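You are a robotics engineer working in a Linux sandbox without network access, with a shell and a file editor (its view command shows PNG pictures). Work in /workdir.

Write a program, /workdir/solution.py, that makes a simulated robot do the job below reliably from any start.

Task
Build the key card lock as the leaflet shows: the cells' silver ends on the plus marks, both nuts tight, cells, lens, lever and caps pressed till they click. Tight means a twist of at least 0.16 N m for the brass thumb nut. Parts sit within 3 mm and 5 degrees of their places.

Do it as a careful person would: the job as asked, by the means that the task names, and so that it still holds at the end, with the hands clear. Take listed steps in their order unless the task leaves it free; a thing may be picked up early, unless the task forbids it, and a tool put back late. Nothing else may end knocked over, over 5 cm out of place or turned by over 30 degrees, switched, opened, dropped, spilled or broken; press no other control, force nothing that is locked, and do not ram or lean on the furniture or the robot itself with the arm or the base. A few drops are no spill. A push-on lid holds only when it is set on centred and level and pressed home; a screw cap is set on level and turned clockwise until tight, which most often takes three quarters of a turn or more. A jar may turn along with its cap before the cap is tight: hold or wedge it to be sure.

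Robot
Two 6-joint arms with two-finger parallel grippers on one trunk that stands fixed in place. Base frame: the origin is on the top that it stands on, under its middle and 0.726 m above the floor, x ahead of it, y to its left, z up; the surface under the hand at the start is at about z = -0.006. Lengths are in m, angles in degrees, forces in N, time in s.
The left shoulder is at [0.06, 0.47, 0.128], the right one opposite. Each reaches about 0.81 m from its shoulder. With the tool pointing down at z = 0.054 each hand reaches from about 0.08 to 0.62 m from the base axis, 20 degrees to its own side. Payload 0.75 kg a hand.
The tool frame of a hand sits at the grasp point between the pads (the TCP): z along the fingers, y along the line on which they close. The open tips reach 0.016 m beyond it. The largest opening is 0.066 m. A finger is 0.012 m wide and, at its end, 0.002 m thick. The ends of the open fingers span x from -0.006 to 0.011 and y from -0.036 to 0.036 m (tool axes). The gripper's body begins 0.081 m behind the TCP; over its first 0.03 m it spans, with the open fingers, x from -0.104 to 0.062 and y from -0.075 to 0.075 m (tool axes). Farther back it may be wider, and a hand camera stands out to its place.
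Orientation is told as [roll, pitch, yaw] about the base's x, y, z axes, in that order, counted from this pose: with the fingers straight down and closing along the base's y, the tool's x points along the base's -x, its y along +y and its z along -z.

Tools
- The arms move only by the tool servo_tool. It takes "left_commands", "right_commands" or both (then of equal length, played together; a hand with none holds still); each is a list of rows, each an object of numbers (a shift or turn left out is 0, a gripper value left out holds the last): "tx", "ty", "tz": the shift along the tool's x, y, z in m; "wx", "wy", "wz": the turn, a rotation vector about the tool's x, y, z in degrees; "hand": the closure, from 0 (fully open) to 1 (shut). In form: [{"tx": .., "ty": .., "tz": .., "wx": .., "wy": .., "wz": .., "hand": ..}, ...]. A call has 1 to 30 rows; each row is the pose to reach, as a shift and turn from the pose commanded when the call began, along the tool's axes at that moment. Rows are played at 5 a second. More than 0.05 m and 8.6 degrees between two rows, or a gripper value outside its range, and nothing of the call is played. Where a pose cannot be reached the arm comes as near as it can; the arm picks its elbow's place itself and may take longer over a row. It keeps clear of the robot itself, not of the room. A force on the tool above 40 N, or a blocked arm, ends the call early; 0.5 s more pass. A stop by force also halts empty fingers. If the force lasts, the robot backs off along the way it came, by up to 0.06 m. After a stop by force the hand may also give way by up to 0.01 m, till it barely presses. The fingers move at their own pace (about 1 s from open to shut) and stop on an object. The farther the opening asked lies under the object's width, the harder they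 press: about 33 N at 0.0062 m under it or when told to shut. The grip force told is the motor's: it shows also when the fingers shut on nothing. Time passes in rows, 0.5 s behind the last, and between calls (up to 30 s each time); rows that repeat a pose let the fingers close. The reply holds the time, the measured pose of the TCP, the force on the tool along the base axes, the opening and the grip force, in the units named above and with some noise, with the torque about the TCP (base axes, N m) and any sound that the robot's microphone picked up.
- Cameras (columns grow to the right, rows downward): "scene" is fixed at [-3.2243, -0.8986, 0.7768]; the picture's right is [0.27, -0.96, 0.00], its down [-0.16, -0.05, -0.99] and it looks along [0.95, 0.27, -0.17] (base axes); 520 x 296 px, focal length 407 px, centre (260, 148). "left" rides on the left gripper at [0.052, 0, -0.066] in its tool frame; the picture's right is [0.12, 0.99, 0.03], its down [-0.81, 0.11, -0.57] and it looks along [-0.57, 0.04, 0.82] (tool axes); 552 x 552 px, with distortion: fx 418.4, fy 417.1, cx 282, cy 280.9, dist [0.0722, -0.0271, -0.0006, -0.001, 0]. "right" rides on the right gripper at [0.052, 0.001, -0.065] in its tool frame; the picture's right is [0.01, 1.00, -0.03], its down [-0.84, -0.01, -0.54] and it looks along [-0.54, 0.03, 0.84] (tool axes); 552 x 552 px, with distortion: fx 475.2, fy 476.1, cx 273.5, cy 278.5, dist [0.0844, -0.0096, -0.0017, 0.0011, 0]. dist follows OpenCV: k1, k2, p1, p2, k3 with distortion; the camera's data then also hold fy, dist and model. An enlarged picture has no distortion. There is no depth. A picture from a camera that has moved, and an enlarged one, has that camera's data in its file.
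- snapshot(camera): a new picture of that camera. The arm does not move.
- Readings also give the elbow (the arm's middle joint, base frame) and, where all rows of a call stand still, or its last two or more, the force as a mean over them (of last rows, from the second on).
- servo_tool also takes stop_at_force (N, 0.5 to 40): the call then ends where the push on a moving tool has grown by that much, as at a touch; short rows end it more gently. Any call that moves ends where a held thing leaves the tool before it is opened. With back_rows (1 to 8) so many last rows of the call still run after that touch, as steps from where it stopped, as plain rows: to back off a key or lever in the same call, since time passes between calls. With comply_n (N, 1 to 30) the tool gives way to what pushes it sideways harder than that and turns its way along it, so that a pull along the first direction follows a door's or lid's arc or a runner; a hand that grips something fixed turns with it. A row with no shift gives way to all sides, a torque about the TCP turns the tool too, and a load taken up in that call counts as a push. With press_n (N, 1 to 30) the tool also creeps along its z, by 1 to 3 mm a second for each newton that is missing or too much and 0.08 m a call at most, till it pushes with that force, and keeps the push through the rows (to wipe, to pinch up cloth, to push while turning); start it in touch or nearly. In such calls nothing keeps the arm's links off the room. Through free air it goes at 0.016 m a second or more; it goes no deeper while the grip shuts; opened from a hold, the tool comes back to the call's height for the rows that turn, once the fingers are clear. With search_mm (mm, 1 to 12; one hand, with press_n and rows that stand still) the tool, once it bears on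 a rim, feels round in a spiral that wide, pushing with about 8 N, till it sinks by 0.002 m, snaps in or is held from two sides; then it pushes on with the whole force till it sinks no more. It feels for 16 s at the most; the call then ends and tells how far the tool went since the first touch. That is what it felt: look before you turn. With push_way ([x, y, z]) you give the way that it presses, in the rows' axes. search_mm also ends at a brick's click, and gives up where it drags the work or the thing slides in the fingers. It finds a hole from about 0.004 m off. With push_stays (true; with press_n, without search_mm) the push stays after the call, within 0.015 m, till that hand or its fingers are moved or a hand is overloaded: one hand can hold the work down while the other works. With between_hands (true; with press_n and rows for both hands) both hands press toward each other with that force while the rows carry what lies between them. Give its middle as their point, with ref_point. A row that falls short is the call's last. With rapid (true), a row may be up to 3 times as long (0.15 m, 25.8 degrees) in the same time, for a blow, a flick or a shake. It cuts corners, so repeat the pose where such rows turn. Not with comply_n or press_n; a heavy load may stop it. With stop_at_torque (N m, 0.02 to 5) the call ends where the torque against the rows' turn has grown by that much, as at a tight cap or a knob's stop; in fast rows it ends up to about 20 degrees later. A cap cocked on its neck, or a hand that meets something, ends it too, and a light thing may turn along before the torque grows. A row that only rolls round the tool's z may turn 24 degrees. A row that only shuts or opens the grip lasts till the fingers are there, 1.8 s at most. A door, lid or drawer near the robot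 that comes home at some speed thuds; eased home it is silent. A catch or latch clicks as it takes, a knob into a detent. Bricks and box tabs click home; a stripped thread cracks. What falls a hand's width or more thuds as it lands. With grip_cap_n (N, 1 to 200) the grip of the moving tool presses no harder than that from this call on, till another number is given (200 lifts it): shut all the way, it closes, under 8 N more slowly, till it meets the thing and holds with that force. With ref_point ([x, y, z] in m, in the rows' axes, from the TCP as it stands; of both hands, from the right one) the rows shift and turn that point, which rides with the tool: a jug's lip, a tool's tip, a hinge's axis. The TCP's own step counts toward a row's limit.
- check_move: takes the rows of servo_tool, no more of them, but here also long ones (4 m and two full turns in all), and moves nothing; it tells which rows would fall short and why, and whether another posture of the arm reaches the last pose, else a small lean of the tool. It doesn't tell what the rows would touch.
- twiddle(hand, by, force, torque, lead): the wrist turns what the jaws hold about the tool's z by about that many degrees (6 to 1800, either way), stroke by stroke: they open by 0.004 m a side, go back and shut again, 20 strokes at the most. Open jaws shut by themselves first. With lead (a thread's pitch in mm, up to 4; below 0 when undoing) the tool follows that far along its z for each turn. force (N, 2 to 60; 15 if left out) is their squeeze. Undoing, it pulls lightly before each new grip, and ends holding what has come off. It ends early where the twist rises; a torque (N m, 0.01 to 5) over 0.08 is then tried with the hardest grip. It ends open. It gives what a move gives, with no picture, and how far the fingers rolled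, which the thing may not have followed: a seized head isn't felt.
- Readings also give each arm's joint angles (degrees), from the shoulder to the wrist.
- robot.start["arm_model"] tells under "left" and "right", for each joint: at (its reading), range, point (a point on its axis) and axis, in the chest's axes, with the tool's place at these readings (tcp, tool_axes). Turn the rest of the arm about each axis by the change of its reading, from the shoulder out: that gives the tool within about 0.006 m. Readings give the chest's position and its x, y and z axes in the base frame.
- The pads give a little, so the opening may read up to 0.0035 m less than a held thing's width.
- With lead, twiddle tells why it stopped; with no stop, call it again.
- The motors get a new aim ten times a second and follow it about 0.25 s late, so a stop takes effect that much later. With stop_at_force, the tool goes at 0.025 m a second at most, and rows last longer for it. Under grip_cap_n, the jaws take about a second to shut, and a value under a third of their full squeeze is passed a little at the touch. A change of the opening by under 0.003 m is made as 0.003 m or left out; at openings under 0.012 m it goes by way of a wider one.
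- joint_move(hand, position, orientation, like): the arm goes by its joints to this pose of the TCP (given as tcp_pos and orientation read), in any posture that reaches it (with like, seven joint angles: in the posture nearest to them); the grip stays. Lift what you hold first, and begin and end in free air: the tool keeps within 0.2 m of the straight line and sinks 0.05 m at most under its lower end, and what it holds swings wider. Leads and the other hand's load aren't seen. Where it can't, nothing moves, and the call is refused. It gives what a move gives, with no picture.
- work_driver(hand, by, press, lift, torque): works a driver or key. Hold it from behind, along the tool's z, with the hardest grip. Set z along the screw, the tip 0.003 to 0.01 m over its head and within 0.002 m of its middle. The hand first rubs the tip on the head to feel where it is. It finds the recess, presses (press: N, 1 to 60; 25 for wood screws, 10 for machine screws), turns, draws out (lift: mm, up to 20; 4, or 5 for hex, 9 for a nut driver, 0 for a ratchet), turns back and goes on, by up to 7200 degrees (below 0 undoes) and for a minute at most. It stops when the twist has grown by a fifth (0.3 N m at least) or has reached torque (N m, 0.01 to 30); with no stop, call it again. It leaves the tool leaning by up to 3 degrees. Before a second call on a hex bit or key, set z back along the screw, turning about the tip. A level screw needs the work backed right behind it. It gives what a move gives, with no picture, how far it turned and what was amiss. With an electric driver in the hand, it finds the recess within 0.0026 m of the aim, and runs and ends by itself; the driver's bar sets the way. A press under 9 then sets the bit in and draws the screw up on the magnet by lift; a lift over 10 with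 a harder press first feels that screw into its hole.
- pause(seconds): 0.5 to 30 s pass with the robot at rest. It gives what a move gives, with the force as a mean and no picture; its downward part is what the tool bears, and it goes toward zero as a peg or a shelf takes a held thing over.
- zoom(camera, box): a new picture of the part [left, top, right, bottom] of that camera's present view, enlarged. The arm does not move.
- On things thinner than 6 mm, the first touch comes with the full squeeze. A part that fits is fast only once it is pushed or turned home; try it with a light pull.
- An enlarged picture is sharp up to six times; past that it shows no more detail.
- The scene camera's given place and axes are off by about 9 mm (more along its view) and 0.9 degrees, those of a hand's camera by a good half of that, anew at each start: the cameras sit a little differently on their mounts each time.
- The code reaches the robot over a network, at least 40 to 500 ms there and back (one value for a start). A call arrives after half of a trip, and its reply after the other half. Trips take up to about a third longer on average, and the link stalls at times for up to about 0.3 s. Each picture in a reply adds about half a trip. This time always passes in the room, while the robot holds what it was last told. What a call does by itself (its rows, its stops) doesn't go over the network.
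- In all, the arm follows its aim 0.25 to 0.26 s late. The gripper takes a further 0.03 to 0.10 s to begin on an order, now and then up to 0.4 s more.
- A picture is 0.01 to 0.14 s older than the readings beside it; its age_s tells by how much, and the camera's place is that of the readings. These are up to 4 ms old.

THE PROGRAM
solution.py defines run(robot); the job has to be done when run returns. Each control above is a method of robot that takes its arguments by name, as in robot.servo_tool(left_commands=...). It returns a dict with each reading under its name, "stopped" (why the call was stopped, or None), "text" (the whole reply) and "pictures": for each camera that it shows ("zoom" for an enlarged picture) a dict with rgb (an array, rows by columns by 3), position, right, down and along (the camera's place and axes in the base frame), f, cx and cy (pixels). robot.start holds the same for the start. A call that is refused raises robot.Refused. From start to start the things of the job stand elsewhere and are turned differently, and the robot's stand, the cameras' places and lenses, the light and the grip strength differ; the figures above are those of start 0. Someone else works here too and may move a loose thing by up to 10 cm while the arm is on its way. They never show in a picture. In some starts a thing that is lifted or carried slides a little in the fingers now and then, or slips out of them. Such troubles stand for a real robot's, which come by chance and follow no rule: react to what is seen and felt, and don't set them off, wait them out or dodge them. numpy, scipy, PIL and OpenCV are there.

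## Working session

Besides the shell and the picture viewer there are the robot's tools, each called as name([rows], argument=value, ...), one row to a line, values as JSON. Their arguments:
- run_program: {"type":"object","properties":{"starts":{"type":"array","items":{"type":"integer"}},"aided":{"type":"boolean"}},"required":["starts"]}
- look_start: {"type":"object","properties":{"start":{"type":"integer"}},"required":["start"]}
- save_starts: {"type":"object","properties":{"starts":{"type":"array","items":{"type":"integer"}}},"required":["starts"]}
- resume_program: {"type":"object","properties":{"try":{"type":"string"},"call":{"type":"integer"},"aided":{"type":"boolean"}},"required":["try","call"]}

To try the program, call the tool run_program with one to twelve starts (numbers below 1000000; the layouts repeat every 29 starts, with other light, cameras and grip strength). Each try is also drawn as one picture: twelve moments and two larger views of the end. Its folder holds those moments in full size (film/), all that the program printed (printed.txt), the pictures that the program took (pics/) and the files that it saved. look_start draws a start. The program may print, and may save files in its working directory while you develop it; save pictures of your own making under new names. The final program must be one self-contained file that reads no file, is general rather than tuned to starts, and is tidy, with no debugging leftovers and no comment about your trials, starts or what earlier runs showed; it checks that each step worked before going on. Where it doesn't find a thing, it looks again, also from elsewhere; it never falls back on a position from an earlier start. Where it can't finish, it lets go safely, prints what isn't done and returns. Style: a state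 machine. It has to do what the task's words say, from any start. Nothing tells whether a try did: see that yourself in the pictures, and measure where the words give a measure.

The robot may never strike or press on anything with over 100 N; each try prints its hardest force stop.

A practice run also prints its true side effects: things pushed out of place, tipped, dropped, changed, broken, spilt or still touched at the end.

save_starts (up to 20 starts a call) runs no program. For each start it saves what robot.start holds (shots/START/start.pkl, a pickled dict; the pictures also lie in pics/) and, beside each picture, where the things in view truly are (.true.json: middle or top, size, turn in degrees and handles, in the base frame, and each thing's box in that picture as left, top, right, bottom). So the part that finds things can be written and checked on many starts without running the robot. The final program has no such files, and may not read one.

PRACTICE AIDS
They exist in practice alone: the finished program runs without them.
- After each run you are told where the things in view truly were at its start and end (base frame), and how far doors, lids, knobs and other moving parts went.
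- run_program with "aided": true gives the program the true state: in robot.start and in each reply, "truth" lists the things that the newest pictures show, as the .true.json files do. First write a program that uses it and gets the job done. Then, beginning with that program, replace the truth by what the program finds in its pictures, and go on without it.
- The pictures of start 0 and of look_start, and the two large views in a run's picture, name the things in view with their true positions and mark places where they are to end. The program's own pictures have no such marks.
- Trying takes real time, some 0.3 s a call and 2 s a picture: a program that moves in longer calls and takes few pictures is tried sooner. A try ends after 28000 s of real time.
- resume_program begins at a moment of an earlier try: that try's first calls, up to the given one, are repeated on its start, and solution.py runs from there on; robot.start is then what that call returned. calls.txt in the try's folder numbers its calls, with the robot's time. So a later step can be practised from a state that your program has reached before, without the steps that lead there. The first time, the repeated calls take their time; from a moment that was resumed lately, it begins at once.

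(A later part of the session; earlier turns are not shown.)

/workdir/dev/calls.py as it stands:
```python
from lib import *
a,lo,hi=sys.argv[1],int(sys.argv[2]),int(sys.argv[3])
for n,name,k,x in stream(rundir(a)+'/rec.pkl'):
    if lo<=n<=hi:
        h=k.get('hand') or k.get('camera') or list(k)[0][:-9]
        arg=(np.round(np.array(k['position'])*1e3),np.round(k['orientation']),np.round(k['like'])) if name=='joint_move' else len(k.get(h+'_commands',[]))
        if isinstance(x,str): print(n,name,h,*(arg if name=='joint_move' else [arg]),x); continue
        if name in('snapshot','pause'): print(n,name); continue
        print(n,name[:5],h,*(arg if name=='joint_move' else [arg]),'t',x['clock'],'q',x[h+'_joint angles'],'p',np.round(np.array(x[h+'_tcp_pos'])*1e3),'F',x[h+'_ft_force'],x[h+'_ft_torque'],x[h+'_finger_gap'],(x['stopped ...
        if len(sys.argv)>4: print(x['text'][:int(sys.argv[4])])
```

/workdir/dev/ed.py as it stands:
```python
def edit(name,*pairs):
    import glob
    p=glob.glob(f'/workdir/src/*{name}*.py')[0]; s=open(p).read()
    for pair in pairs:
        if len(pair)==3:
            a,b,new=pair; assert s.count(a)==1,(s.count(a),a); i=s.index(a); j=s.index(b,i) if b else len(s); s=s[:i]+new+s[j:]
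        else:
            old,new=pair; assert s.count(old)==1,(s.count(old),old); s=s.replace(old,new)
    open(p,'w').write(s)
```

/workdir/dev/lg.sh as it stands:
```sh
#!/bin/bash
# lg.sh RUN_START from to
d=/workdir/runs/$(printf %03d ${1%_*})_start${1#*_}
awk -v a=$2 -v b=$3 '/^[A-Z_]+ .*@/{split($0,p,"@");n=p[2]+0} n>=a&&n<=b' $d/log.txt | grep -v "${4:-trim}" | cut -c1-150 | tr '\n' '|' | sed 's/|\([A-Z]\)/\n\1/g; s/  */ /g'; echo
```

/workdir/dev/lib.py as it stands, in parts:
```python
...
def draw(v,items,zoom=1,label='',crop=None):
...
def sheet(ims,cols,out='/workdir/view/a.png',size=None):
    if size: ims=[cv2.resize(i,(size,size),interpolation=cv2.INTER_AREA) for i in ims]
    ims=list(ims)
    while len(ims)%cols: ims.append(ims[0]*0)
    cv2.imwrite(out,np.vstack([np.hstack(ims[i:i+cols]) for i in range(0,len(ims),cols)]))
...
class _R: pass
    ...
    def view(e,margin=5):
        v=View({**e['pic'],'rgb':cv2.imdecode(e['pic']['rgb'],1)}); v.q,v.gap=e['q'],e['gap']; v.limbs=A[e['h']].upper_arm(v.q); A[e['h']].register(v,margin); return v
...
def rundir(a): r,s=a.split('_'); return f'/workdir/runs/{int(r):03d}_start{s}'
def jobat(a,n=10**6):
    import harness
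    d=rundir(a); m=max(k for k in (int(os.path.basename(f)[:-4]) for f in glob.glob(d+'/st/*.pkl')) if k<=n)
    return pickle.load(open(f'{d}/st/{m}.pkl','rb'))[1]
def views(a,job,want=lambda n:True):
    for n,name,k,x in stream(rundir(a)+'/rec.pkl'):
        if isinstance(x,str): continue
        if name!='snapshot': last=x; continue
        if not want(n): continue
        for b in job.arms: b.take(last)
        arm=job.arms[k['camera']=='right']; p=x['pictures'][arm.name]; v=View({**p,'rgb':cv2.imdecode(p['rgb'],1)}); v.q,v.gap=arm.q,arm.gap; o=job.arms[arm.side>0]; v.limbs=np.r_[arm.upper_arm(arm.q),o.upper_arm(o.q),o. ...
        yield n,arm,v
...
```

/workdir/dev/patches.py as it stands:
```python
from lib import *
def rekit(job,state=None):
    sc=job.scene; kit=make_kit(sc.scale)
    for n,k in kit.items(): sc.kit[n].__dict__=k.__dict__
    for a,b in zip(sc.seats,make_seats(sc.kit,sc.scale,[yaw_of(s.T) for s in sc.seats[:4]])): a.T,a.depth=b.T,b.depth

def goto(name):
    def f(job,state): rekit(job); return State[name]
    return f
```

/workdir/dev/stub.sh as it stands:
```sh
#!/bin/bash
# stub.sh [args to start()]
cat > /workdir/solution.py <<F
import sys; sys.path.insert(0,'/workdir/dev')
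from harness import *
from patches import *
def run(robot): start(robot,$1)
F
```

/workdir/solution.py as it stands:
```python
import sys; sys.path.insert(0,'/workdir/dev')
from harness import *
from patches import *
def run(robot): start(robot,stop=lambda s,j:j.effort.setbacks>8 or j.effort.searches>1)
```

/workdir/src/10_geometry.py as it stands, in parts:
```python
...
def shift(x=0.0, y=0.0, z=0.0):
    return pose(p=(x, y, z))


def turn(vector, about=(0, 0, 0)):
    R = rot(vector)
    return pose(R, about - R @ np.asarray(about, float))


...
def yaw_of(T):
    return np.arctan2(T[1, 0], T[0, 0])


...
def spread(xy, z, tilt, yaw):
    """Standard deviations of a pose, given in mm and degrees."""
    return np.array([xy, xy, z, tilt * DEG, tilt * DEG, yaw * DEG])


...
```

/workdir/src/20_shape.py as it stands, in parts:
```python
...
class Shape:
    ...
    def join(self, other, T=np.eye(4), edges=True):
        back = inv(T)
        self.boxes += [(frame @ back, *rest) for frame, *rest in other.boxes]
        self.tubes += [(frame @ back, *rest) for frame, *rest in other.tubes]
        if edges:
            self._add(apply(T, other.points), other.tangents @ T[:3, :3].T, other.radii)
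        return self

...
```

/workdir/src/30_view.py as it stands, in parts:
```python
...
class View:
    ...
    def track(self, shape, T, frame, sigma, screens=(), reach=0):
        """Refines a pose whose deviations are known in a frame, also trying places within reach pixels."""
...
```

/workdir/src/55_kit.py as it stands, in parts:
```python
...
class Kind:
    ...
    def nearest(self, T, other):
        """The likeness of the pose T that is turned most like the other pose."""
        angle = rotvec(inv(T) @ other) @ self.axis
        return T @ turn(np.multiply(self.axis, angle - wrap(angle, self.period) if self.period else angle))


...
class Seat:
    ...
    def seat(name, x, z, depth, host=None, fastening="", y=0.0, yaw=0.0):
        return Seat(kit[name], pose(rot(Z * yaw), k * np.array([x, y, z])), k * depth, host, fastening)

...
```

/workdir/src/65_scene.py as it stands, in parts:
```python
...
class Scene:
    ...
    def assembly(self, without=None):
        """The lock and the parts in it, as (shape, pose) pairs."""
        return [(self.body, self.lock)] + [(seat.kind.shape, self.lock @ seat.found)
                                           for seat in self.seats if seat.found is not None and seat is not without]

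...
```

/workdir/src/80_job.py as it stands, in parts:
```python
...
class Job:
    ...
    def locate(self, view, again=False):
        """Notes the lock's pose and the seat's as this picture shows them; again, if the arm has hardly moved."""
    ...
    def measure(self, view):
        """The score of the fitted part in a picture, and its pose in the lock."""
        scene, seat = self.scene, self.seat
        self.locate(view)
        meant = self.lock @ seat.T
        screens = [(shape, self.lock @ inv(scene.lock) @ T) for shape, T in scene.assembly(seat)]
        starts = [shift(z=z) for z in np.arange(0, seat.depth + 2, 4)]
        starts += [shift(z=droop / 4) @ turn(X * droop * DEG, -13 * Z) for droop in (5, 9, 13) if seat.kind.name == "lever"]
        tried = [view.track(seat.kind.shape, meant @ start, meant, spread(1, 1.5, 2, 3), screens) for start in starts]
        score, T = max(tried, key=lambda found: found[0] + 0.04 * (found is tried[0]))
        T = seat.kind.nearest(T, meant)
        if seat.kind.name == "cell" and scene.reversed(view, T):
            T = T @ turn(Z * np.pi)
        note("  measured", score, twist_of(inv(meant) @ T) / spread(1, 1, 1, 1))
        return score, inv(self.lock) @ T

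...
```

View /workdir/runs/035_start127/film.png

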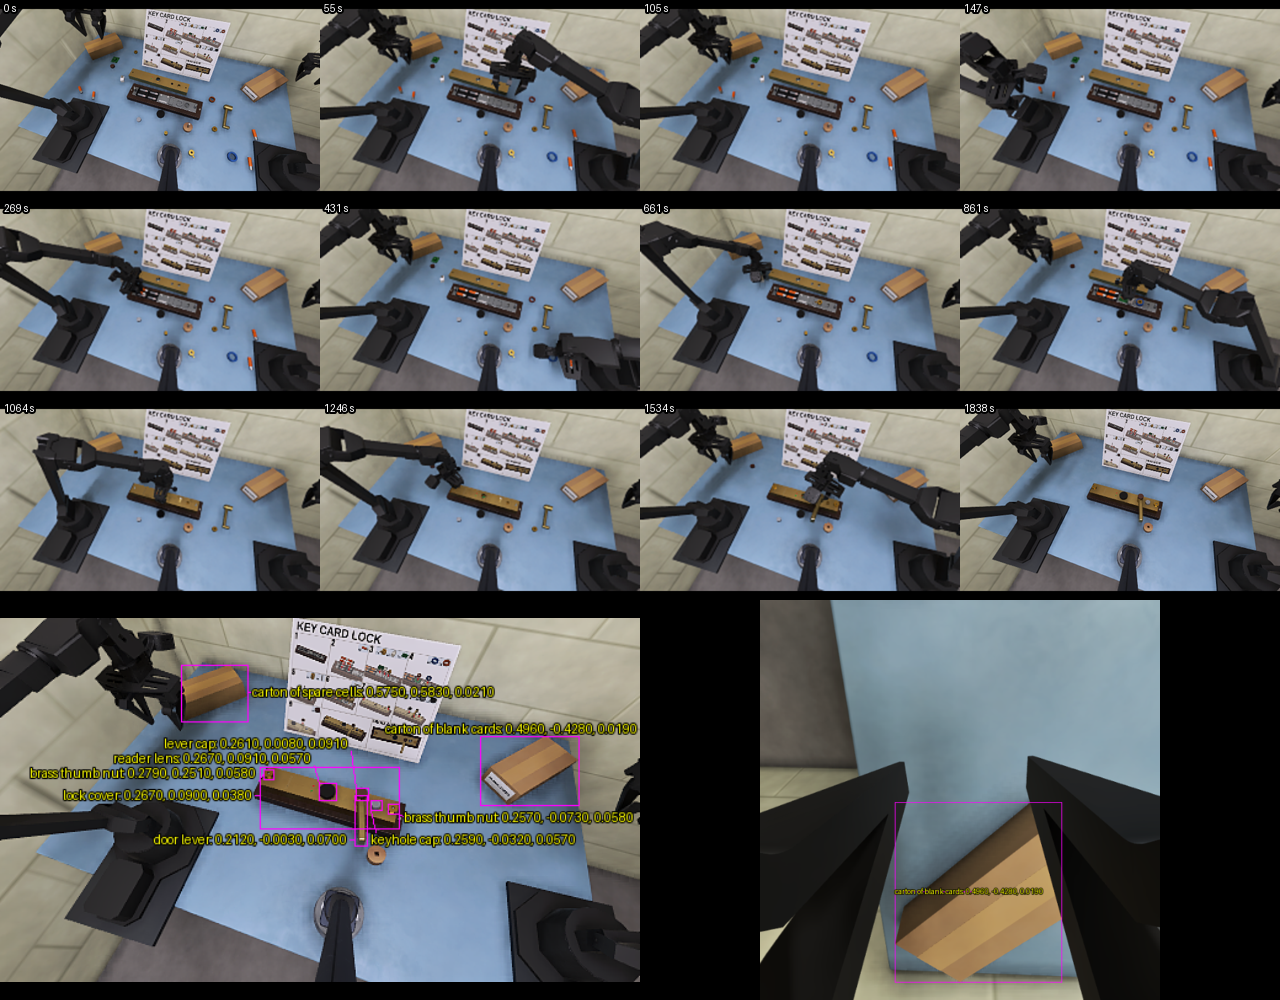

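```bash
cd /workdir/dev; python show.py 35_127 711 717 723 731 733 826 z=0.75 c=3; python calls.py 35_127 722 729 260; grep -h "sits lever 0" ../runs/03[1-5]_*/log.txt | awk '{print $3}' | sort -n | tr '\n' ' '
```

```text
722 servo left 10 t 1612.1 q [67.3, 32.3, 0.0, 66.0, -2.0, 81.4, -15.8] p [263.   3. 107.] F [-0.5, 4.1, 6.1] [-0.01, -0.13, 0.01] 0.0121  
clock: 1612.1
left_tcp_pos: [0.2629, 0.0033, 0.1072]
left_orientation: [2.0, 0.2, -83.4]
left_ft_force: [-0.5, 4.1, 6.1]
left_ft_torque: [-0.01, -0.13, 0.01]
left_finger_gap: 0.0121
left_gripper_force: 0.6
left_joint angles: [67.3, 32.3, 0.0, 66.0, -2.0, 81.4,
723 snapshot
724 servo left 10 t 1616.2 q [67.2, 32.3, 0.0, 66.0, -2.0, 81.5, -13.2] p [263.   4. 107.] F [-0.2, 2.4, 8.0] [-0.1, -0.07, 0.02] 0.0121  
clock: 1616.2
left_tcp_pos: [0.2634, 0.004, 0.1071]
left_orientation: [1.9, 0.2, -80.6]
left_ft_force: [-0.2, 2.4, 8.0]
left_ft_torque: [-0.1, -0.07, 0.02]
left_finger_gap: 0.0121
left_gripper_force: 0.6
left_joint angles: [67.2, 32.3, 0.0, 66.0, -2.0, 81.5, -
725 servo left 10 t 1619.1 q [67.2, 32.2, 0.0, 66.1, -2.0, 81.4, -13.6] p [263.   4. 107.] F [-1.2, 3.3, 12.4] [-0.1, -0.05, 0.0] 0.0121  
clock: 1619.1
left_tcp_pos: [0.2634, 0.0039, 0.107]
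left_orientation: [2.0, 0.1, -81.0]
left_ft_force: [-1.2, 3.3, 12.4]
left_ft_torque: [-0.1, -0.05, 0.0]
left_finger_gap: 0.0121
left_gripper_force: 0.7
left_joint angles: [67.2, 32.2, 0.0, 66.1, -2.0, 81.4, -
726 servo left 10 t 1622.0 q [67.1, 32.3, 0.0, 66.2, -1.8, 81.3, -13.3] p [263.   4. 106.] F [-0.1, -0.6, 17.8] [-0.08, 0.1, -0.01] 0.0115  snap
clock: 1622.0
left_tcp_pos: [0.2631, 0.004, 0.106]
left_orientation: [1.8, 0.1, -80.6]
left_ft_force: [-0.1, -0.6, 17.8]
left_ft_torque: [-0.08, 0.1, -0.01]
left_finger_gap: 0.0115
left_gripper_force: 0.1
left_joint angles: [67.1, 32.3, 0.0, 66.2, -1.8, 81.3, 
727 servo left 3 t 1623.5 q [67.1, 32.3, 0.0, 66.2, -1.8, 81.4, -13.3] p [263.   4. 106.] F [0.1, 0.2, -2.0] [0.02, -0.02, 0.02] 0.0121  
clock: 1623.5
left_tcp_pos: [0.263, 0.0044, 0.1061]
left_orientation: [1.7, 0.2, -80.6]
left_ft_force: [0.1, 0.2, -2.0]
left_ft_torque: [0.02, -0.02, 0.02]
left_finger_gap: 0.0121
left_gripper_force: 0.1
left_joint angles: [67.1, 32.3, 0.0, 66.2, -1.8, 81.4, -
728 servo left 5 t 1625.5 q [67.2, 31.4, 0.0, 60.0, -1.9, 88.5, -13.3] p [263.   5. 146.] F [0.1, 1.0, -1.7] [-0.08, -0.03, 0.01] 0.0121  
clock: 1625.5
left_tcp_pos: [0.2631, 0.0046, 0.1462]
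left_orientation: [1.9, 0.3, -80.4]
left_ft_force: [0.1, 1.0, -1.7]
left_ft_torque: [-0.08, -0.03, 0.01]
left_finger_gap: 0.0121
left_gripper_force: 0.2
left_joint angles: [67.2, 31.4, 0.0, 60.0, -1.9, 88.5,
729 joint left [188.  32. 193.] [  2.   7. -67.] [ 74.  25.   0.  61.  -1. 101.   7.] t 1626.9 q [73.9, 28.0, 0.0, 61.1, -1.2, 100.5, 6.5] p [191.  29. 173.] F [2.2, -6.4, 1.2] [-0.07, 0.0, -0.04] 0.0121  
clock: 1626.9
left_tcp_pos: [0.1914, 0.0288, 0.173]
left_orientation: [2.3, 9.3, -67.1]
left_ft_force: [2.2, -6.4, 1.2]
left_ft_torque: [-0.07, 0.0, -0.04]
left_finger_gap: 0.0121
left_gripper_force: 0.0
left_joint angles: [73.9, 28.0, 0.0, 61.1, -1.2, 100.5, 
0.39 0.52 0.52 0.56 0.56 0.56 0.57 0.58 0.59 0.59 0.59 0.60 0.61 0.62 0.62 0.63 0.64 0.65 0.66 0.66 0.67 0.71 0.74 
```

View /workdir/view/a.png

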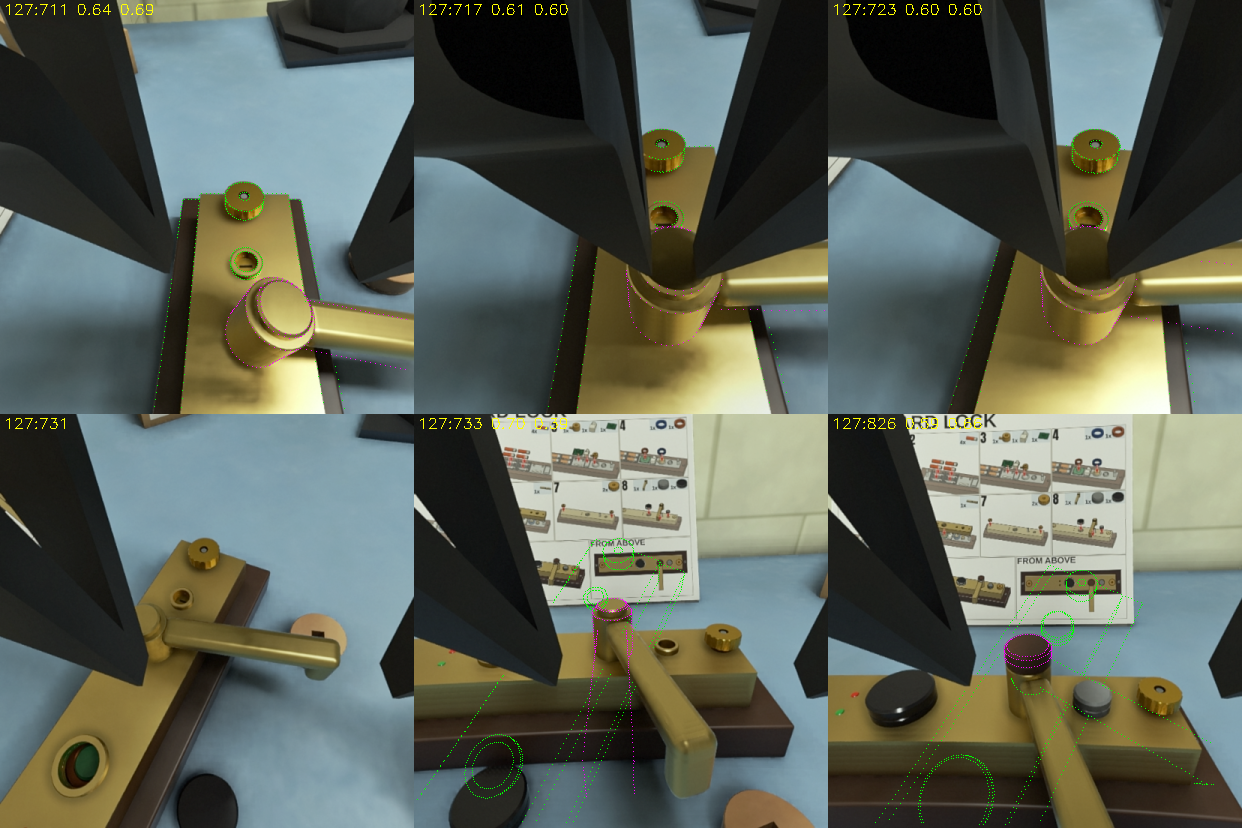

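```bash
cd /workdir/dev; ls ../runs/035_start127 | head -20; cat ../runs/035_start127/printed.txt | cut -c1-200; for d in ../runs/03[1-5]_*; do echo -n "$(basename $d) "; grep "askew\|sits lever 0" $d/log.txt | awk '/askew/{printf "%s ",$2} /sits/{printf "| %s ",$0}'; echo; done | cut -c1-170; sed -n '/def lever_shape/,/^$/p' ../src/45_parts.py
```

```text
calls.txt
film
film.png
log.txt
pics
printed.txt
rec.pkl
solution.py
st
tracks.pkl
pick: the cell has moved
inspect: the cell is not where it was
The lock is built.
sim 1838 real 2386 cpu 221
031_start105 |   sits lever 0.52 [0.51 0.19 -0.39] [0.7 -0.23 0.52] True 
031_start106 |   sits lever 0.56 [0.13 0.3 0.21] [0.41 0.19 -0.19] True 
031_start107 |   sits lever 0.62 [-0.16 0.33 0.16] [0.22 0.45 -0.4 ] True 
031_start108 -1.30 3.16 -1.21 -1.22 |   sits lever 0.74 [0.47 0.13 0.43] [0.14 0.19 0.55] True 
031_start109 
031_start110 
031_start111 
031_start112 
032_start0 
032_start1 
033_start109 
033_start110 |   sits lever 0.57 [0.74 0.55 -0.52] [0.5 0.2 1.35] True 
033_start112 |   sits lever 0.71 [0.61 0.67 -0.5 ] [0.47 -0.14 1.02] True 
033_start113 4.04 0.67 |   sits lever 0.58 [0.17 0.21 -0.66] [0.22 0.08 0.49] True 
033_start114 |   sits lever 0.66 [0.3 0.22 0.39] [0.09 0.24 0.41] True 
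033_start115 |   sits lever 0.60 [0.7 0.38 -0.89] [0.88 0.45 1.57] True 
033_start116 |   sits lever 0.59 [0.21 0.21 -1.52] [-0.41 -0.16 1.53] True 
033_start117 
034_start109 4.28 2.51 0.06 |   sits lever 0.59 [-0.11 0.18 0.17] [-0.04 0.32 -0.31] True 
034_start117 
034_start118 |   sits lever 0.64 [0.59 0.13 -0.52] [0.13 0.23 0.76] True 
034_start119 |   sits lever 0.62 [1.02 -0.15 -0.07] [1.2 0.09 1.33] True 
034_start120 
034_start121 |   sits lever 0.56 [0.39 0.31 -0.99] [0.96 -0.21 0.98] True 
034_start122 |   sits lever 0.65 [0.35 0.43 -0.42] [0.27 -0.05 0.9 ] True 
034_start123 1.92 3.15 -0.04 |   sits lever 0.56 [0.54 0.58 -0.51] [0.72 0.06 0.49] True 
035_start117 |   sits lever 0.66 [0.88 0.04 0.36] [-0.14 -0. 0.76] True 
035_start120 2.24 -0.88 |   sits lever 0.59 [-0.84 0.41 -0.35] [-0.05 0.54 -1.03] True 
035_start124 -0.72 |   sits lever 0.63 [-0.24 0.32 -0.6 ] [-0.16 -0.03 -0.97] True 
035_start125 |   sits lever 0.52 [-2.09 0.43 0.29] [-0.62 0.45 -2.55] True 
035_start126 -0.27 |   sits lever 0.67 [-1.94 0.33 -0.31] [0.47 0.11 -2.82] True 
035_start127 -1.42 -2.73 -1.75 -2.36 |   sits lever 0.39 [-0.1 -0.22 0.72] [0.28 0.17 -0.97] True 
035_start128 |   sits lever 0.61 [-0.58 0.07 -1.14] [0.71 0.25 -0.75] True 
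def lever_shape():
    s = Shape(2.0).tube(13.9, 0.5, 33.5).tube(10.8, 33.5, 38, edges="ts").tube(9.8, 33.5, 39, edges="t")
    for x in (-3.3, 3.3):
        s.tube(6.4, -111, -13, at=shift(x, 0, 25.45) @ ALONG_Y, edges="s")
        s.tube(6.4, 4, 28, at=shift(x, -108.8), edges="s")
    s.box(-3.3, 3.3, -111, -13, 19.1, 31.8, "").box(-3.3, 3.3, -115.2, -102.4, 4, 28, "")
    return s.rect(-4.75, 4.75, -4.75, 4.75, 0)
grep: ../runs/032_start0/log.txt: No such file or directory
grep: ../runs/032_start1/log.txt: No such file or directory
```

```bash
cd /workdir/dev; cat > t_lev.py <<'E'
from lib import *
import lib,harness,re
ims=[]
for a in sys.argv[1:]:
    L=open(rundir(a)+'/log.txt').read(); ns=[int(x) for x in re.findall(r'# (\d+)\n  located[^\n]*\n  measured[^\n]*\n  askew',L)]
    chk=re.findall(r'CHECK lever @(\d+)(.*?)sits',L,re.S)[0]; ns+=[int(x) for x in re.findall(r'# (\d+)',chk[1])]
    job=jobat(a,ns[0]); sc=job.scene; seat=job.seat; print(a)
    for n,arm,v in views(a,job,lambda m:m in ns):
        job.locate(v); meant=job.lock@seat.T; screens=[(s,job.lock@inv(sc.lock)@T) for s,T in sc.assembly(seat)]
        R=[v.track(seat.kind.shape,meant@turn(Z*y*DEG),meant,spread(1,1.5,2,3),screens) for y in range(-20,21,2)]
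        out={}
        for s,T in R:
            y=round(yaw_of(inv(meant)@T)/DEG); out[y]=max(out.get(y,0),s)
        print(' ',n,' '.join(f'{y}:{s:.2f}' for y,s in sorted(out.items(),key=lambda x:-x[1])[:6]))
        s,T=max(R,key=first); ims.append(draw(v,[(seat.kind.shape,inv(v.camera)@T)],1,f'{a}:{n} {yaw_of(inv(meant)@T)/DEG:.1f}'))
        if n==ns[-1]: break
sheet(ims[:6],3)
E
python t_lev.py 35_127 31_108 33_113 34_109 34_123 35_120 35_124 35_126
```

```text
35_127
  717 7:0.72 6:0.71 19:0.62 9:0.61 18:0.61 15:0.61
  719 8:0.70 13:0.64 16:0.63 19:0.63 11:0.62 4:0.61
  721 11:0.67 17:0.63 14:0.62 5:0.62 1:0.60 20:0.60
  723 14:0.70 17:0.64 8:0.62 20:0.61 4:0.61 2:0.60
  731 16:0.64 20:0.37 14:0.37 10:0.35 3:0.34 9:0.33
  733 16:0.63 18:0.46 5:0.45 7:0.41 -1:0.39 3:0.39
31_108
  699 2:0.59 12:0.53 -1:0.52 9:0.52 7:0.51 13:0.51
  701 3:0.63 10:0.56 12:0.56 13:0.55 16:0.53 20:0.53
  703 -1:0.62 8:0.57 6:0.57 4:0.55 9:0.55 19:0.53
  705 -1:0.63 7:0.55 9:0.55 1:0.54 8:0.54 17:0.53
  713 1:0.60 -1:0.48 -9:0.46 -8:0.46 4:0.45 5:0.45
  715 1:0.74 -1:0.66 -17:0.45 15:0.44 10:0.44 -20:0.44
33_113
  681 4:0.60 19:0.50 1:0.48 15:0.47 11:0.47 13:0.46
  683 1:0.67 18:0.50 -2:0.50 16:0.49 8:0.49 15:0.49
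  690 1:0.50 0:0.50 2:0.38 -4:0.36 -5:0.35 -10:0.34
  692 1:0.59 -1:0.43 -9:0.38 -4:0.36 11:0.35 9:0.34
34_109
  724 4:0.66 11:0.49 19:0.49 18:0.49 9:0.49 15:0.48
  726 3:0.57 9:0.52 11:0.51 17:0.50 19:0.49 8:0.49
  728 0:0.59 7:0.51 9:0.50 5:0.50 15:0.50 13:0.50
  736 0:0.51 2:0.41 1:0.41 -4:0.39 -5:0.38 10:0.36
  738 0:0.59 1:0.54 -10:0.44 -2:0.44 16:0.39 -5:0.39
34_123
  697 5:0.57 -20:0.52 -19:0.52 -10:0.51 2:0.51 -12:0.51
  699 3:0.58 0:0.50 -15:0.50 -14:0.49 10:0.49 -12:0.48
  701 0:0.59 -3:0.52 -20:0.51 -19:0.50 6:0.49 -17:0.49
  709 0:0.53 1:0.53 4:0.45 -7:0.45 -3:0.44 -1:0.44
  711 1:0.56 -1:0.50 2:0.50 3:0.45 11:0.44 8:0.42
35_120
  877 2:0.61 -1:0.51 7:0.47 20:0.46 17:0.46 16:0.45
  879 -1:0.61 -4:0.45 20:0.44 -3:0.43 18:0.43 9:0.43
  886 -1:0.52 1:0.39 9:0.35 -6:0.35 -11:0.35 12:0.34
  888 -1:0.59 -2:0.57 -3:0.45 9:0.38 2:0.38 -12:0.38
35_124
  684 -1:0.56 10:0.51 9:0.51 -5:0.50 6:0.50 4:0.50
  692 -1:0.55 -3:0.42 3:0.41 4:0.41 -14:0.39 -9:0.39
  694 -1:0.63 -2:0.48 -3:0.46 10:0.45 1:0.45 6:0.41
35_126
  678 0:0.65 10:0.53 14:0.53 17:0.53 3:0.52 18:0.52
  686 -3:0.58 -1:0.45 5:0.44 -8:0.43 7:0.41 -14:0.41
  688 -3:0.68 -6:0.49 -1:0.48 8:0.47 10:0.45 11:0.45
```

View /workdir/view/a.png

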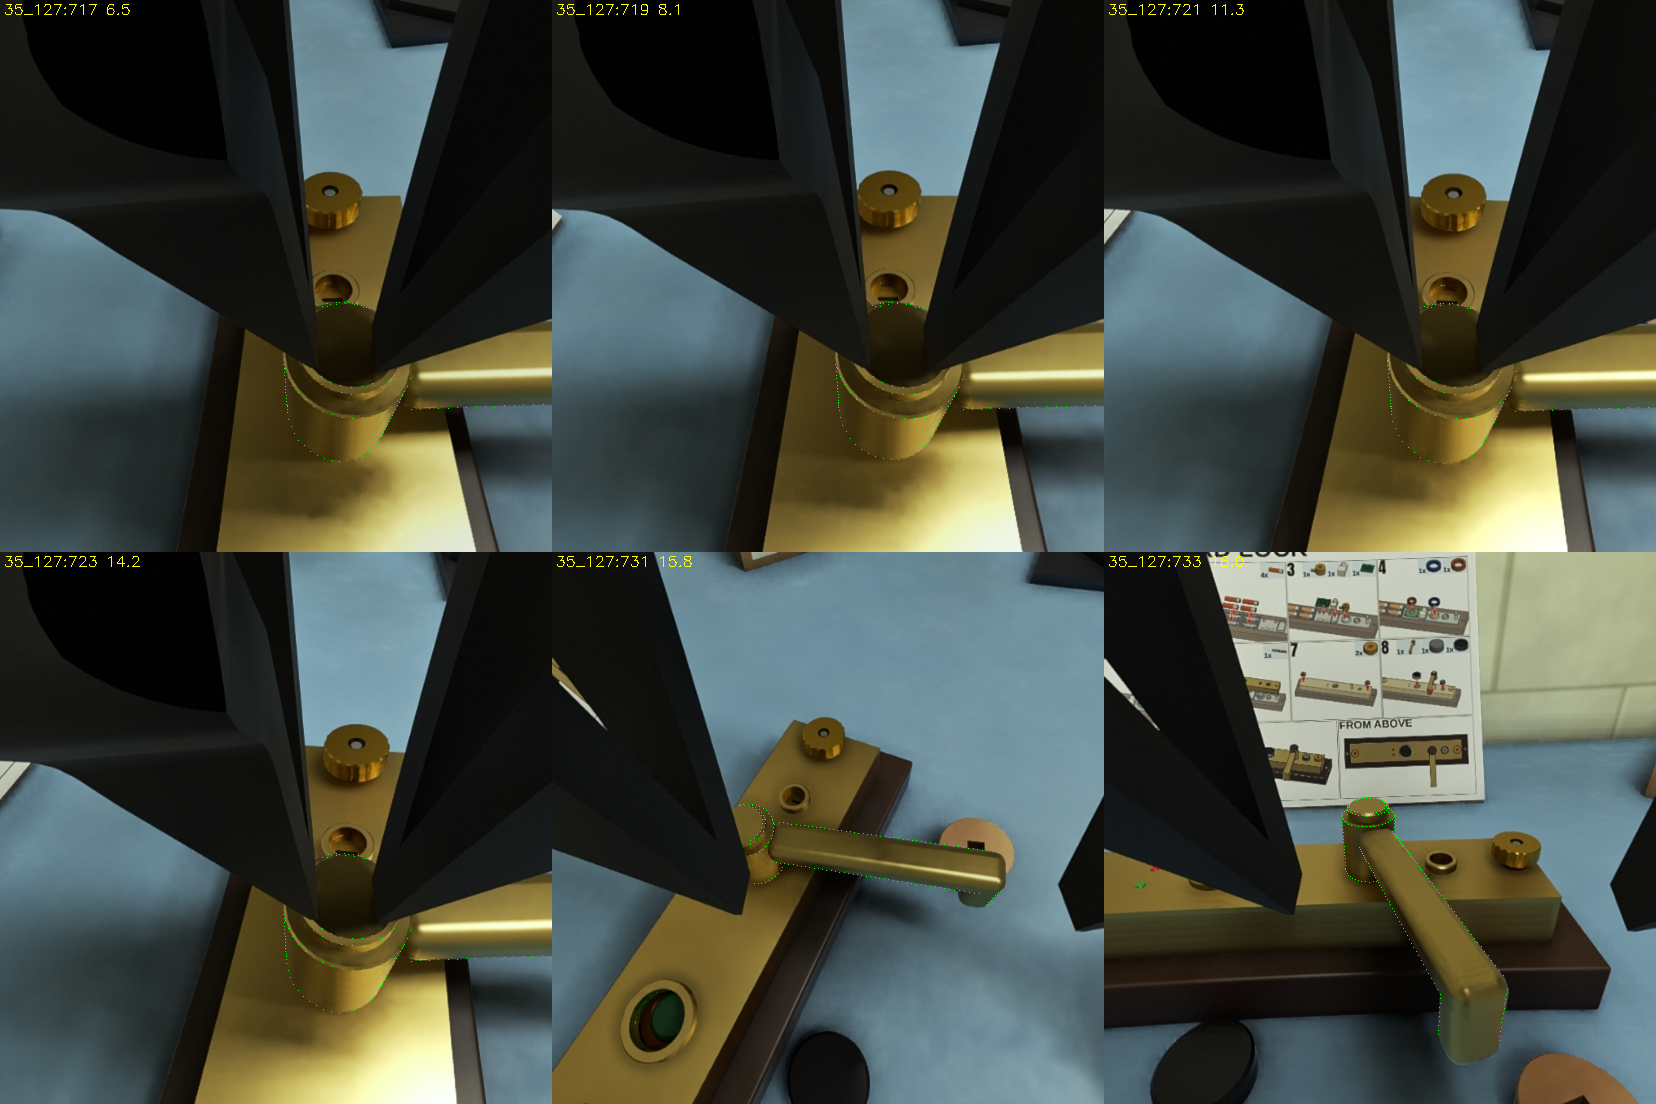

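```bash
cd /workdir/dev; cat > /tmp/e.py <<'E'
from ed import edit
edit('80_job',
('''        starts += [shift(z=droop / 4)''','''        T = seat.kind.nearest(T, meant)''','''        if seat.kind.name == "lever":
            starts += [shift(z=droop / 4) @ turn(X * droop * DEG, -13 * Z) @ turn(Z * yaw * DEG)
                       for droop in (0, 5, 9, 13) for yaw in range(-24, 25, 4 if droop else 2)]
        tried = [(*view.track(seat.kind.shape, meant @ start, meant, spread(1, 1.5, 2, 3), screens), start[2, 3] == 0)
                 for start in starts]
        score, T, _ = max(tried, key=lambda found: found[0] + 0.04 * found[2])
'''))
E
PYTHONPATH=. python /tmp/e.py; ./stub.sh "stop=lambda s,j:j.effort.setbacks>5 or j.seat.kind.name!='lever',resume='/workdir/runs/035_start127/st/728.pkl',patch=rekit"
```

```text
(no output)
```

resume_program(try="035_start127", call=728, aided=true)

```text
start 127: the program ran to its end; ended at 1724 s after 46 calls; force stops 0; side effects: none; picture: runs/036_start127/film.png
truly, at the start (base frame, m): circuit board middle [0.499, 0.476, -0.002], turned 0.0 degrees; reader coil middle [0.344, -0.162, -0.004], turned 95.0 degrees; lock motor middle [0.357, 0.366, 0.0], turned -67.0 degrees; lever hub middle [0.039, -0.095, 0.0], turned 46.0 degrees; spring ring middle [0.072, -0.267, -0.004], turned 40.0 degrees; key cylinder middle [0.099, 0.038, 0.002], turned 161.0 degrees; lock cover middle [0.386, 0.151, 0.008], turned -96.0 degrees; orange lock cell middle [0.207, 0.477, -0.003], turned -158.0 degrees; orange lock cell middle [0.062, -0.341, -0.003], turned -175.0 degrees; orange lock cell middle [0.223, 0.567, -0.003], turned -134.0 degrees; orange lock cell middle [0.198, -0.369, -0.003], turned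 -168.0 degrees; brass thumb nut middle [0.592, 0.364, -0.002], turned 86.0 degrees; brass thumb nut middle [0.178, -0.183, -0.002], turned 83.0 degrees; reader lens middle [0.192, 0.088, -0.003], turned -108.0 degrees; keyhole cap middle [0.136, 0.187, -0.003], turned -10.0 degrees; door lever middle [0.259, -0.237, 0.002], turned 175.0 degrees
truly, at the end (base frame, m): circuit board middle [0.268, 0.089, 0.035], turned -93.0 degrees; reader coil middle [0.268, 0.089, 0.035], turned 15.0 degrees; lock cover middle [0.267, 0.09, 0.038], turned -94.0 degrees; brass thumb nut middle [0.257, -0.073, 0.058], turned -105.0 degrees; keyhole cap middle [0.136, 0.187, -0.003], turned -10.0 degrees; door lever middle [0.211, 0.011, 0.07], turned -94.0 degrees; lever cap middle [0.438, 0.467, -0.003], turned 43.0 degrees; wooden spindle holder middle [0.153, -0.059, 0.002], turned -76.0 degrees; carton of blank cards middle [0.496, -0.428, 0.019], turned -136.0 degrees; card lock leaflet middle [0.575, 0.069, 0.125], turned -93.0 degrees
sim 1723 real 126 cpu 23
```

```bash
cd /workdir/dev; ./lg.sh 36_127 0 100 "trim\|route\|off" | cut -c1-1100; python calls.py 36_127 18 30 0 | cut -c1-200
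```

```text
CHECK lever @0 t=0| # 3| # 5| located 0.69 0.00 [-1.23 0.44 0.85] [1.56 -1.17 -0.02]| measured 0.64 [0.02 0.29 -0.29 -0.13 0.92 15.85]| located 0.58 0.00 [-0.24 -0.99 1.13] [1.54 -1.18 -0.01]| measured 0.65 [-0.24 -0.09 0.2 -0.62 0.1 16.02]| sits lever 0.65 [10.29 1.51 0.75] [-0.13 0.92 15.85] True
CHECK lever @5 t=1632| # 7| # 9| located 0.68 0.00 [-0.85 0.43 1.27] [1.56 -1.17 -0.01]| measured 0.67 [0.16 0.38 -0.18 0.01 0.34 15.99]| located 0.49 0.00 [-0.88 -1.04 1.5 ] [1.54 -1.18 -0.01]| measured 0.64 [-1.38 1.75 -0.16 1.96 0.58 16.11]| sits lever 0.67 [10.35 1.67 -0.52] [0.01 0.34 15.99] True
CHECK lever @9 t=1643| # 11| # 13| located 0.63 0.00 [-0.65 0.22 1.28] [1.56 -1.17 -0.01]| measured 0.64 [-0.31 0.69 -0.37 0.4 0.76 16.02]| located 0.66 0.00 [-1.45 0.73 0.61] [1.56 -1.16 -0.02]| measured 0.71 [-0.08 -0.05 0.5 0.03 -0.83 16.16]| sits lever 0.71 [10.27 1.46 0.55] [0.4 0.76 16.02] True
CHOOSE lever @13 t=1656| plan lever left cost 0 (0,0) gaps 42,35 from [261. 7.] to seat lean 1
INSPECT lever @13 t=1656| # 15| seen lever 0.70 [1.24 -0.64 -2.87 0.47 0.22 -0.9 ]
PICK lever @15 t=1664| # 18| close 0.61 [-0.2 0.89 0.6 0.53 0.21 0.06]| glided [0.5 -0.72 -0.13]| landed [0.5 -0.72 -0.13]| gripped 27.00 27.71 [-1.15 0.19 -0.83 -0.22 -0.25 0.07] [1.1 0.2 5.5]| SOUND heard: pop| # 22| held 0.73 27.00 [-0.93 0.12 -2.31 0.07 -1.28 -0.31]
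CARRY lever @22 t=1675| # 24| held 0.72 27.00 [-0.87 0.14 -2.4 0.18 -1.26 -0.4 ]| located 0.53 0.24 [-1.59 -0.28 0.39] [1.56 -1.16 -0.01]
LINE_UP lever @24 t=1677| # 26| held 0.79 27.00 [-1.34 0.19 -2.31 0.32 0.83 -0.94]| located 0.52 0.00 [-1.62 0. 0.52] [1.56 -1.16 -0.01]
PUSH lever @32 t=1694| push 2.00 [0.07 -0.4 25.65] [0.2 -1.85 0.52] [-1.8 1.6 -1.6] 27.00| push 2.00 [-0.21 0.55 16.71] [0.56 -0.12 -0.18] [0.5 -0.2 -0.8] 27.00| push 2.00 [-0.29 0.55 7.46] [0.31 0.21 -0.09] [1.2 -1. 0.7] 27.00| push 2.00 [-1.04 0.63 0.57] [0.12 0.21 -0.12] [-1.3 1.1 12.4] 27.00| push 2.00 [-1.04 0.47 0.5 ] [0.01 0.18 -0.11] [-1.7 2.3 14.5] 27.00| push 4.67 [-1.1 0.63 0.51] [0.16 -0.08 0.08] [-1.7 4.9 12. ] 27.00| SOUND heard: snap| push 8.22 [-1.04 0.96 -0.49] [0.14 -0.02 -0.18] [-0.5 -0.1 18.2] 27.00
CHECK lever @41 t=1712| # 44| # 46| located 0.65 0.00 [-1.79 -0.17 0.79] [1.55 -1.17 -0.01]| measured 0.66 [-0.54 0.92 -0.41 0.38 0.54 0.61]| located 0.68 0.00 [-0.74 0.68 0.3 ] [1.55 -1.18 -0.01]| measured 0.69 [0.38 -0.38 0.39 -0.41 -0.03 0.6 ]| sits lever 0.69 [0.52 -0.01 0.74] [-0.41 -0.03 0.6 ] True
CHOOSE lever @46 t=1723| plan keyhole cap left cost 2 (0,2) gaps 38,31 from [134. 185.] to seat lean 0
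INSPECT keyhole cap @46 t=1723|
18 snapshot
19 servo left 6 t 1670.8 q [67.7, 32.1, 0.0, 70.9, -2.7, 75.9, -109.4] p [260.   5.  83.] F [0.9, -1.1, 1.7] [0.05, 0.05, -0.03] 0.0415  

20 servo left 3 t 1672.8 q [67.7, 32.1, 0.0, 71.1, -3.1, 75.8, -109.2] p [261.   6.  83.] F [1.1, 0.2, 5.5] [0.23, -0.03, 0.0] 0.027  

21 servo left 5 t 1674.7 q [67.7, 30.9, 0.0, 64.6, -3.1, 84.2, -109.5] p [261.   7. 127.] F [0.9, 0.3, -3.9] [-0.09, -0.07, -0.01] 0.027  pop

22 snapshot
23 servo left 5 t 1677.3 q [69.6, 27.2, 0.0, 68.9, -2.5, 83.3, -123.4] p [239.  14. 137.] F [2.2, -6.1, -0.5] [0.08, -0.12, 0.0] 0.027  

24 snapshot
25 servo left 4 t 1680.0 q [67.7, 30.6, 0.0, 67.3, -3.1, 80.8, -125.1] p [262.   6. 115.] F [-2.6, 4.1, -2.8] [0.05, -0.04, 0.05] 0.027  

26 snapshot
27 servo left 7 t 1683.1 q [67.7, 30.6, 0.0, 67.3, -3.2, 80.5, -125.2] p [262.   5. 115.] F [1.1, -2.7, -0.9] [0.07, -0.08, 0.03] 0.027  

28 servo left 7 t 1685.5 q [67.7, 30.6, 0.0, 67.3, -3.1, 80.7, -125.2] p [262.   6. 115.] F [-0.1, 0.7, -2.0] [0.06, -0.06, -0.01] 0.027  

29 servo left 7 t 1687.8 q [67.7, 30.6, 0.0, 67.3, -3.1, 80.4, -125.1] p [262.   5. 115.] F [1.4, -1.1, -1.7] [0.03, -0.08, 0.01] 0.027  

30 servo left 7 t 1690.1 q [67.7, 30.6, 0.0, 67.3, -3.2, 80.8, -125.1] p [262.   6. 115.] F [-0.3, 2.7, -3.2] [-0.02, -0.13, 0.01] 0.027  
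```

```bash
cd /workdir/dev; for r in 35_125 35_126; do d=../runs/0${r/_/_start}; a=$(grep "CARRY lever @" $d/log.txt | tail -1 | sed 's/.*@//;s/ .*//'); b=$(grep "CHECK lever @" $d/log.txt | tail -1 | sed 's/.*@//;s/ .*//'); ./lg.sh $r $a $b "route\|off" | cut -c1-1300; done
```

```text
CARRY lever @701 t=1386| # 704| held 0.58 26.00 [0.24 0.07 -2.64 0.26 2.59 -0.13]| located 0.53 0.75 [-0.55 -0.63 -0.68] [0.85 0.2 0.02]
LINE_UP lever @704 t=1398| # 706| held 0.60 26.00 [0.24 0.09 -2.72 0.25 2.69 -0.09]| located 0.45 0.00 [-0.65 -0.7 -0.5 ] [0.85 0.2 0.02]| trim [0.28 0.08 0.06]
PUSH lever @707 t=1403| push 2.00 [1.15 0.07 26.41] [-0.45 -0.01 0.07] [-2.3 -3.4 -2.5] 26.00| push 2.00 [0.16 -1.22 19.91] [-0.38 -0.07 0.09] [1.8 0.9 0. ] 26.00| push 2.00 [-1.82 -2.26 11.14] [-0.31 0.39 0.24] [-0.6 -0.2 -0.2] 26.00| push 2.00 [-0.4 -1.69 2.94] [-0.28 0.13 -0.16] [0.4 -0.6 -0.6] 26.00| push 2.00 [-1.89 -0.83 -0.95] [-0.18 0.25 0.03] [-1. 0. 11.2] 26.00| push 2.00 [-1.9 -0.77 -0.89] [-0.16 0.24 0.13] [-5.2 -5. 3.3] 26.00| push 4.67 [-1.93 -0.93 -0.81] [-0.19 0.36 -0.02] [-2.3 -2.7 6.7] 26.00| push 8.22 [-1.94 -0.89 -1.11] [-0.13 0.36 -0.08] [-2. -1.1 16.6] 26.00| push 12.96 [-2.54 -1.29 -2.58] [-0.2 0.27 0.14] [0.9 2.2 17.2] 26.00| push 12.96 [-2.82 -1.8 -2.73] [-0.25 0.45 0.14] [0. 1.8 15.2] 26.00| push 19.28 [-2.99 -2.14 -2.78] [-0.3 0.44 -0.01] [-1.1 0.1 16.7] 26.00| SOUND heard: snap| push 27.71 [-3.08 -2.13 -7.43] [-0.32 0.39 0.3 ] [5.1 7.3 16. ] 26.00
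CHECK lever @721 t=1433| # 724| # 726| located 0.62 0.00 [-0.68 -1.42 -0.26] [0.85 0.2 0.02]| measured 0.37 [-0.18 0.01 -0.14 -0.62 0.45 -2.55]| located 0.57 0.00 [-0.35 -1.99 -1.32] [0.85 0.2 0.02]| measured 0.52 [0.16 0.81 -0.45 -0.6 0.15 -4.35]| sits lever 0.52 [-2.09 0.43 0.29] [-0.62 0.45 -2.55] True|
CARRY lever @650 t=1302| # 652| held 0.62 25.00 [-0.07 -0.39 -2.94 -0.26 1.43 1.01]| located 0.53 0.89 [-0.81 -0.25 -0.26] [1.32 -0.1 0.01]
LINE_UP lever @652 t=1307| # 654| held 0.63 25.00 [-1.24 -0.38 -2.05 -0.38 3.54 0.57]| located 0.52 0.00 [-0.77 0.04 0.02] [1.32 -0.1 0.01]| trim [0.04 1.16 -0.62]| trim [-0.55 0.75 -0.62]| trim [0.39 -0.07 -0.54]
PUSH lever @657 t=1316| push 2.00 [-0.01 -0.25 25.54] [-0.19 -1.67 0.56] [0. 0. 0.] 25.00| push 2.00 [-1.2 -1.64 16.45] [-0.6 0.14 0.22] [-3.4 -3.7 -2.1] 25.00| push 2.00 [0.03 -0.8 8.91] [-0.14 -0.17 0.16] [0. -0.1 0.6] 25.00| push 2.00 [-0.42 -0.96 0.75] [-0.13 -0.09 0.12] [0.7 1.4 -0.2] 25.00| push 2.00 [-0.26 -0.64 -0.79] [-0.16 -0.06 0.17] [-1.4 -1.9 3.2] 25.00| push 2.00 [-0.22 -0.48 -0.88] [-0.12 -0.08 0.17] [-0.6 -1. 2.6] 25.00| push 4.67 [-0.48 -0.16 -1.16] [0.06 0.14 0.13] [-0.9 -0.5 9. ] 25.00| push 8.22 [-0.95 -0.67 -1.4 ] [-0.13 0.12 0.04] [-0.2 0.9 12.3] 25.00| push 12.96 [-1.23 -0.85 -1.74] [-0.16 0.14 0.04] [1.5 2.8 14.3] 25.00| push 19.28 [-2.36 -1.88 -2.73] [-0.38 0.4 0.14] [-0.4 3.2 18.1] 25.00| push 27.71 [-2.59 -2.44 -8.67] [-0.68 0.42 0.08] [2.3 4.5 16. ] 25.00
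PRESS lever @670 t=1344| # 673| located 0.73 0.00 [-1.32 1.3 0.49] [1.32 -0.09 0. ]| measured 0.69 [-0.73 -0.05 -0.47 6.16 0.96 0.73]| glided [0.46 0.41 0.69]| landed [0.46 0.41 0.69]| # 678| located 0.67 0.00 [-1.05 0.92 0.01] [1.32 -0.09 -0. ]| measured 0.65 [-0.14 0.49 0.67 1.64 0.61 -0.27]| askew -0.27 [0.7 -0.9 4.7]| press 4 [0.17 -0.49 0.44] [0.7 1.4 7.7]| press 8 [0.14 -0.02 0.15] [0.4 0.3 15. ]| SOUND heard: snap| press 15 [0.06 -0.65 -0.8 ] [2.7 4.4 18.8]
CHECK lever @683 t=1370| # 686| # 688| located 0.74 0.00 [-1.18 1.09 -0.09] [1.32 -0.1 0. ]| measured 0.58 [-0.19 0.47 0.59 0.53 0.36 -3.15]| located 0.63 0.00 [-1.96 0.67 0.31] [1.32 -0.09 -0.01]| measured 0.67 [-0.19 1.03 -0.6 0.47 0.11 -2.82]| sits lever 0.67 [-1.94 0.33 -0.31] [0.47 0.11 -2.82] True|
```

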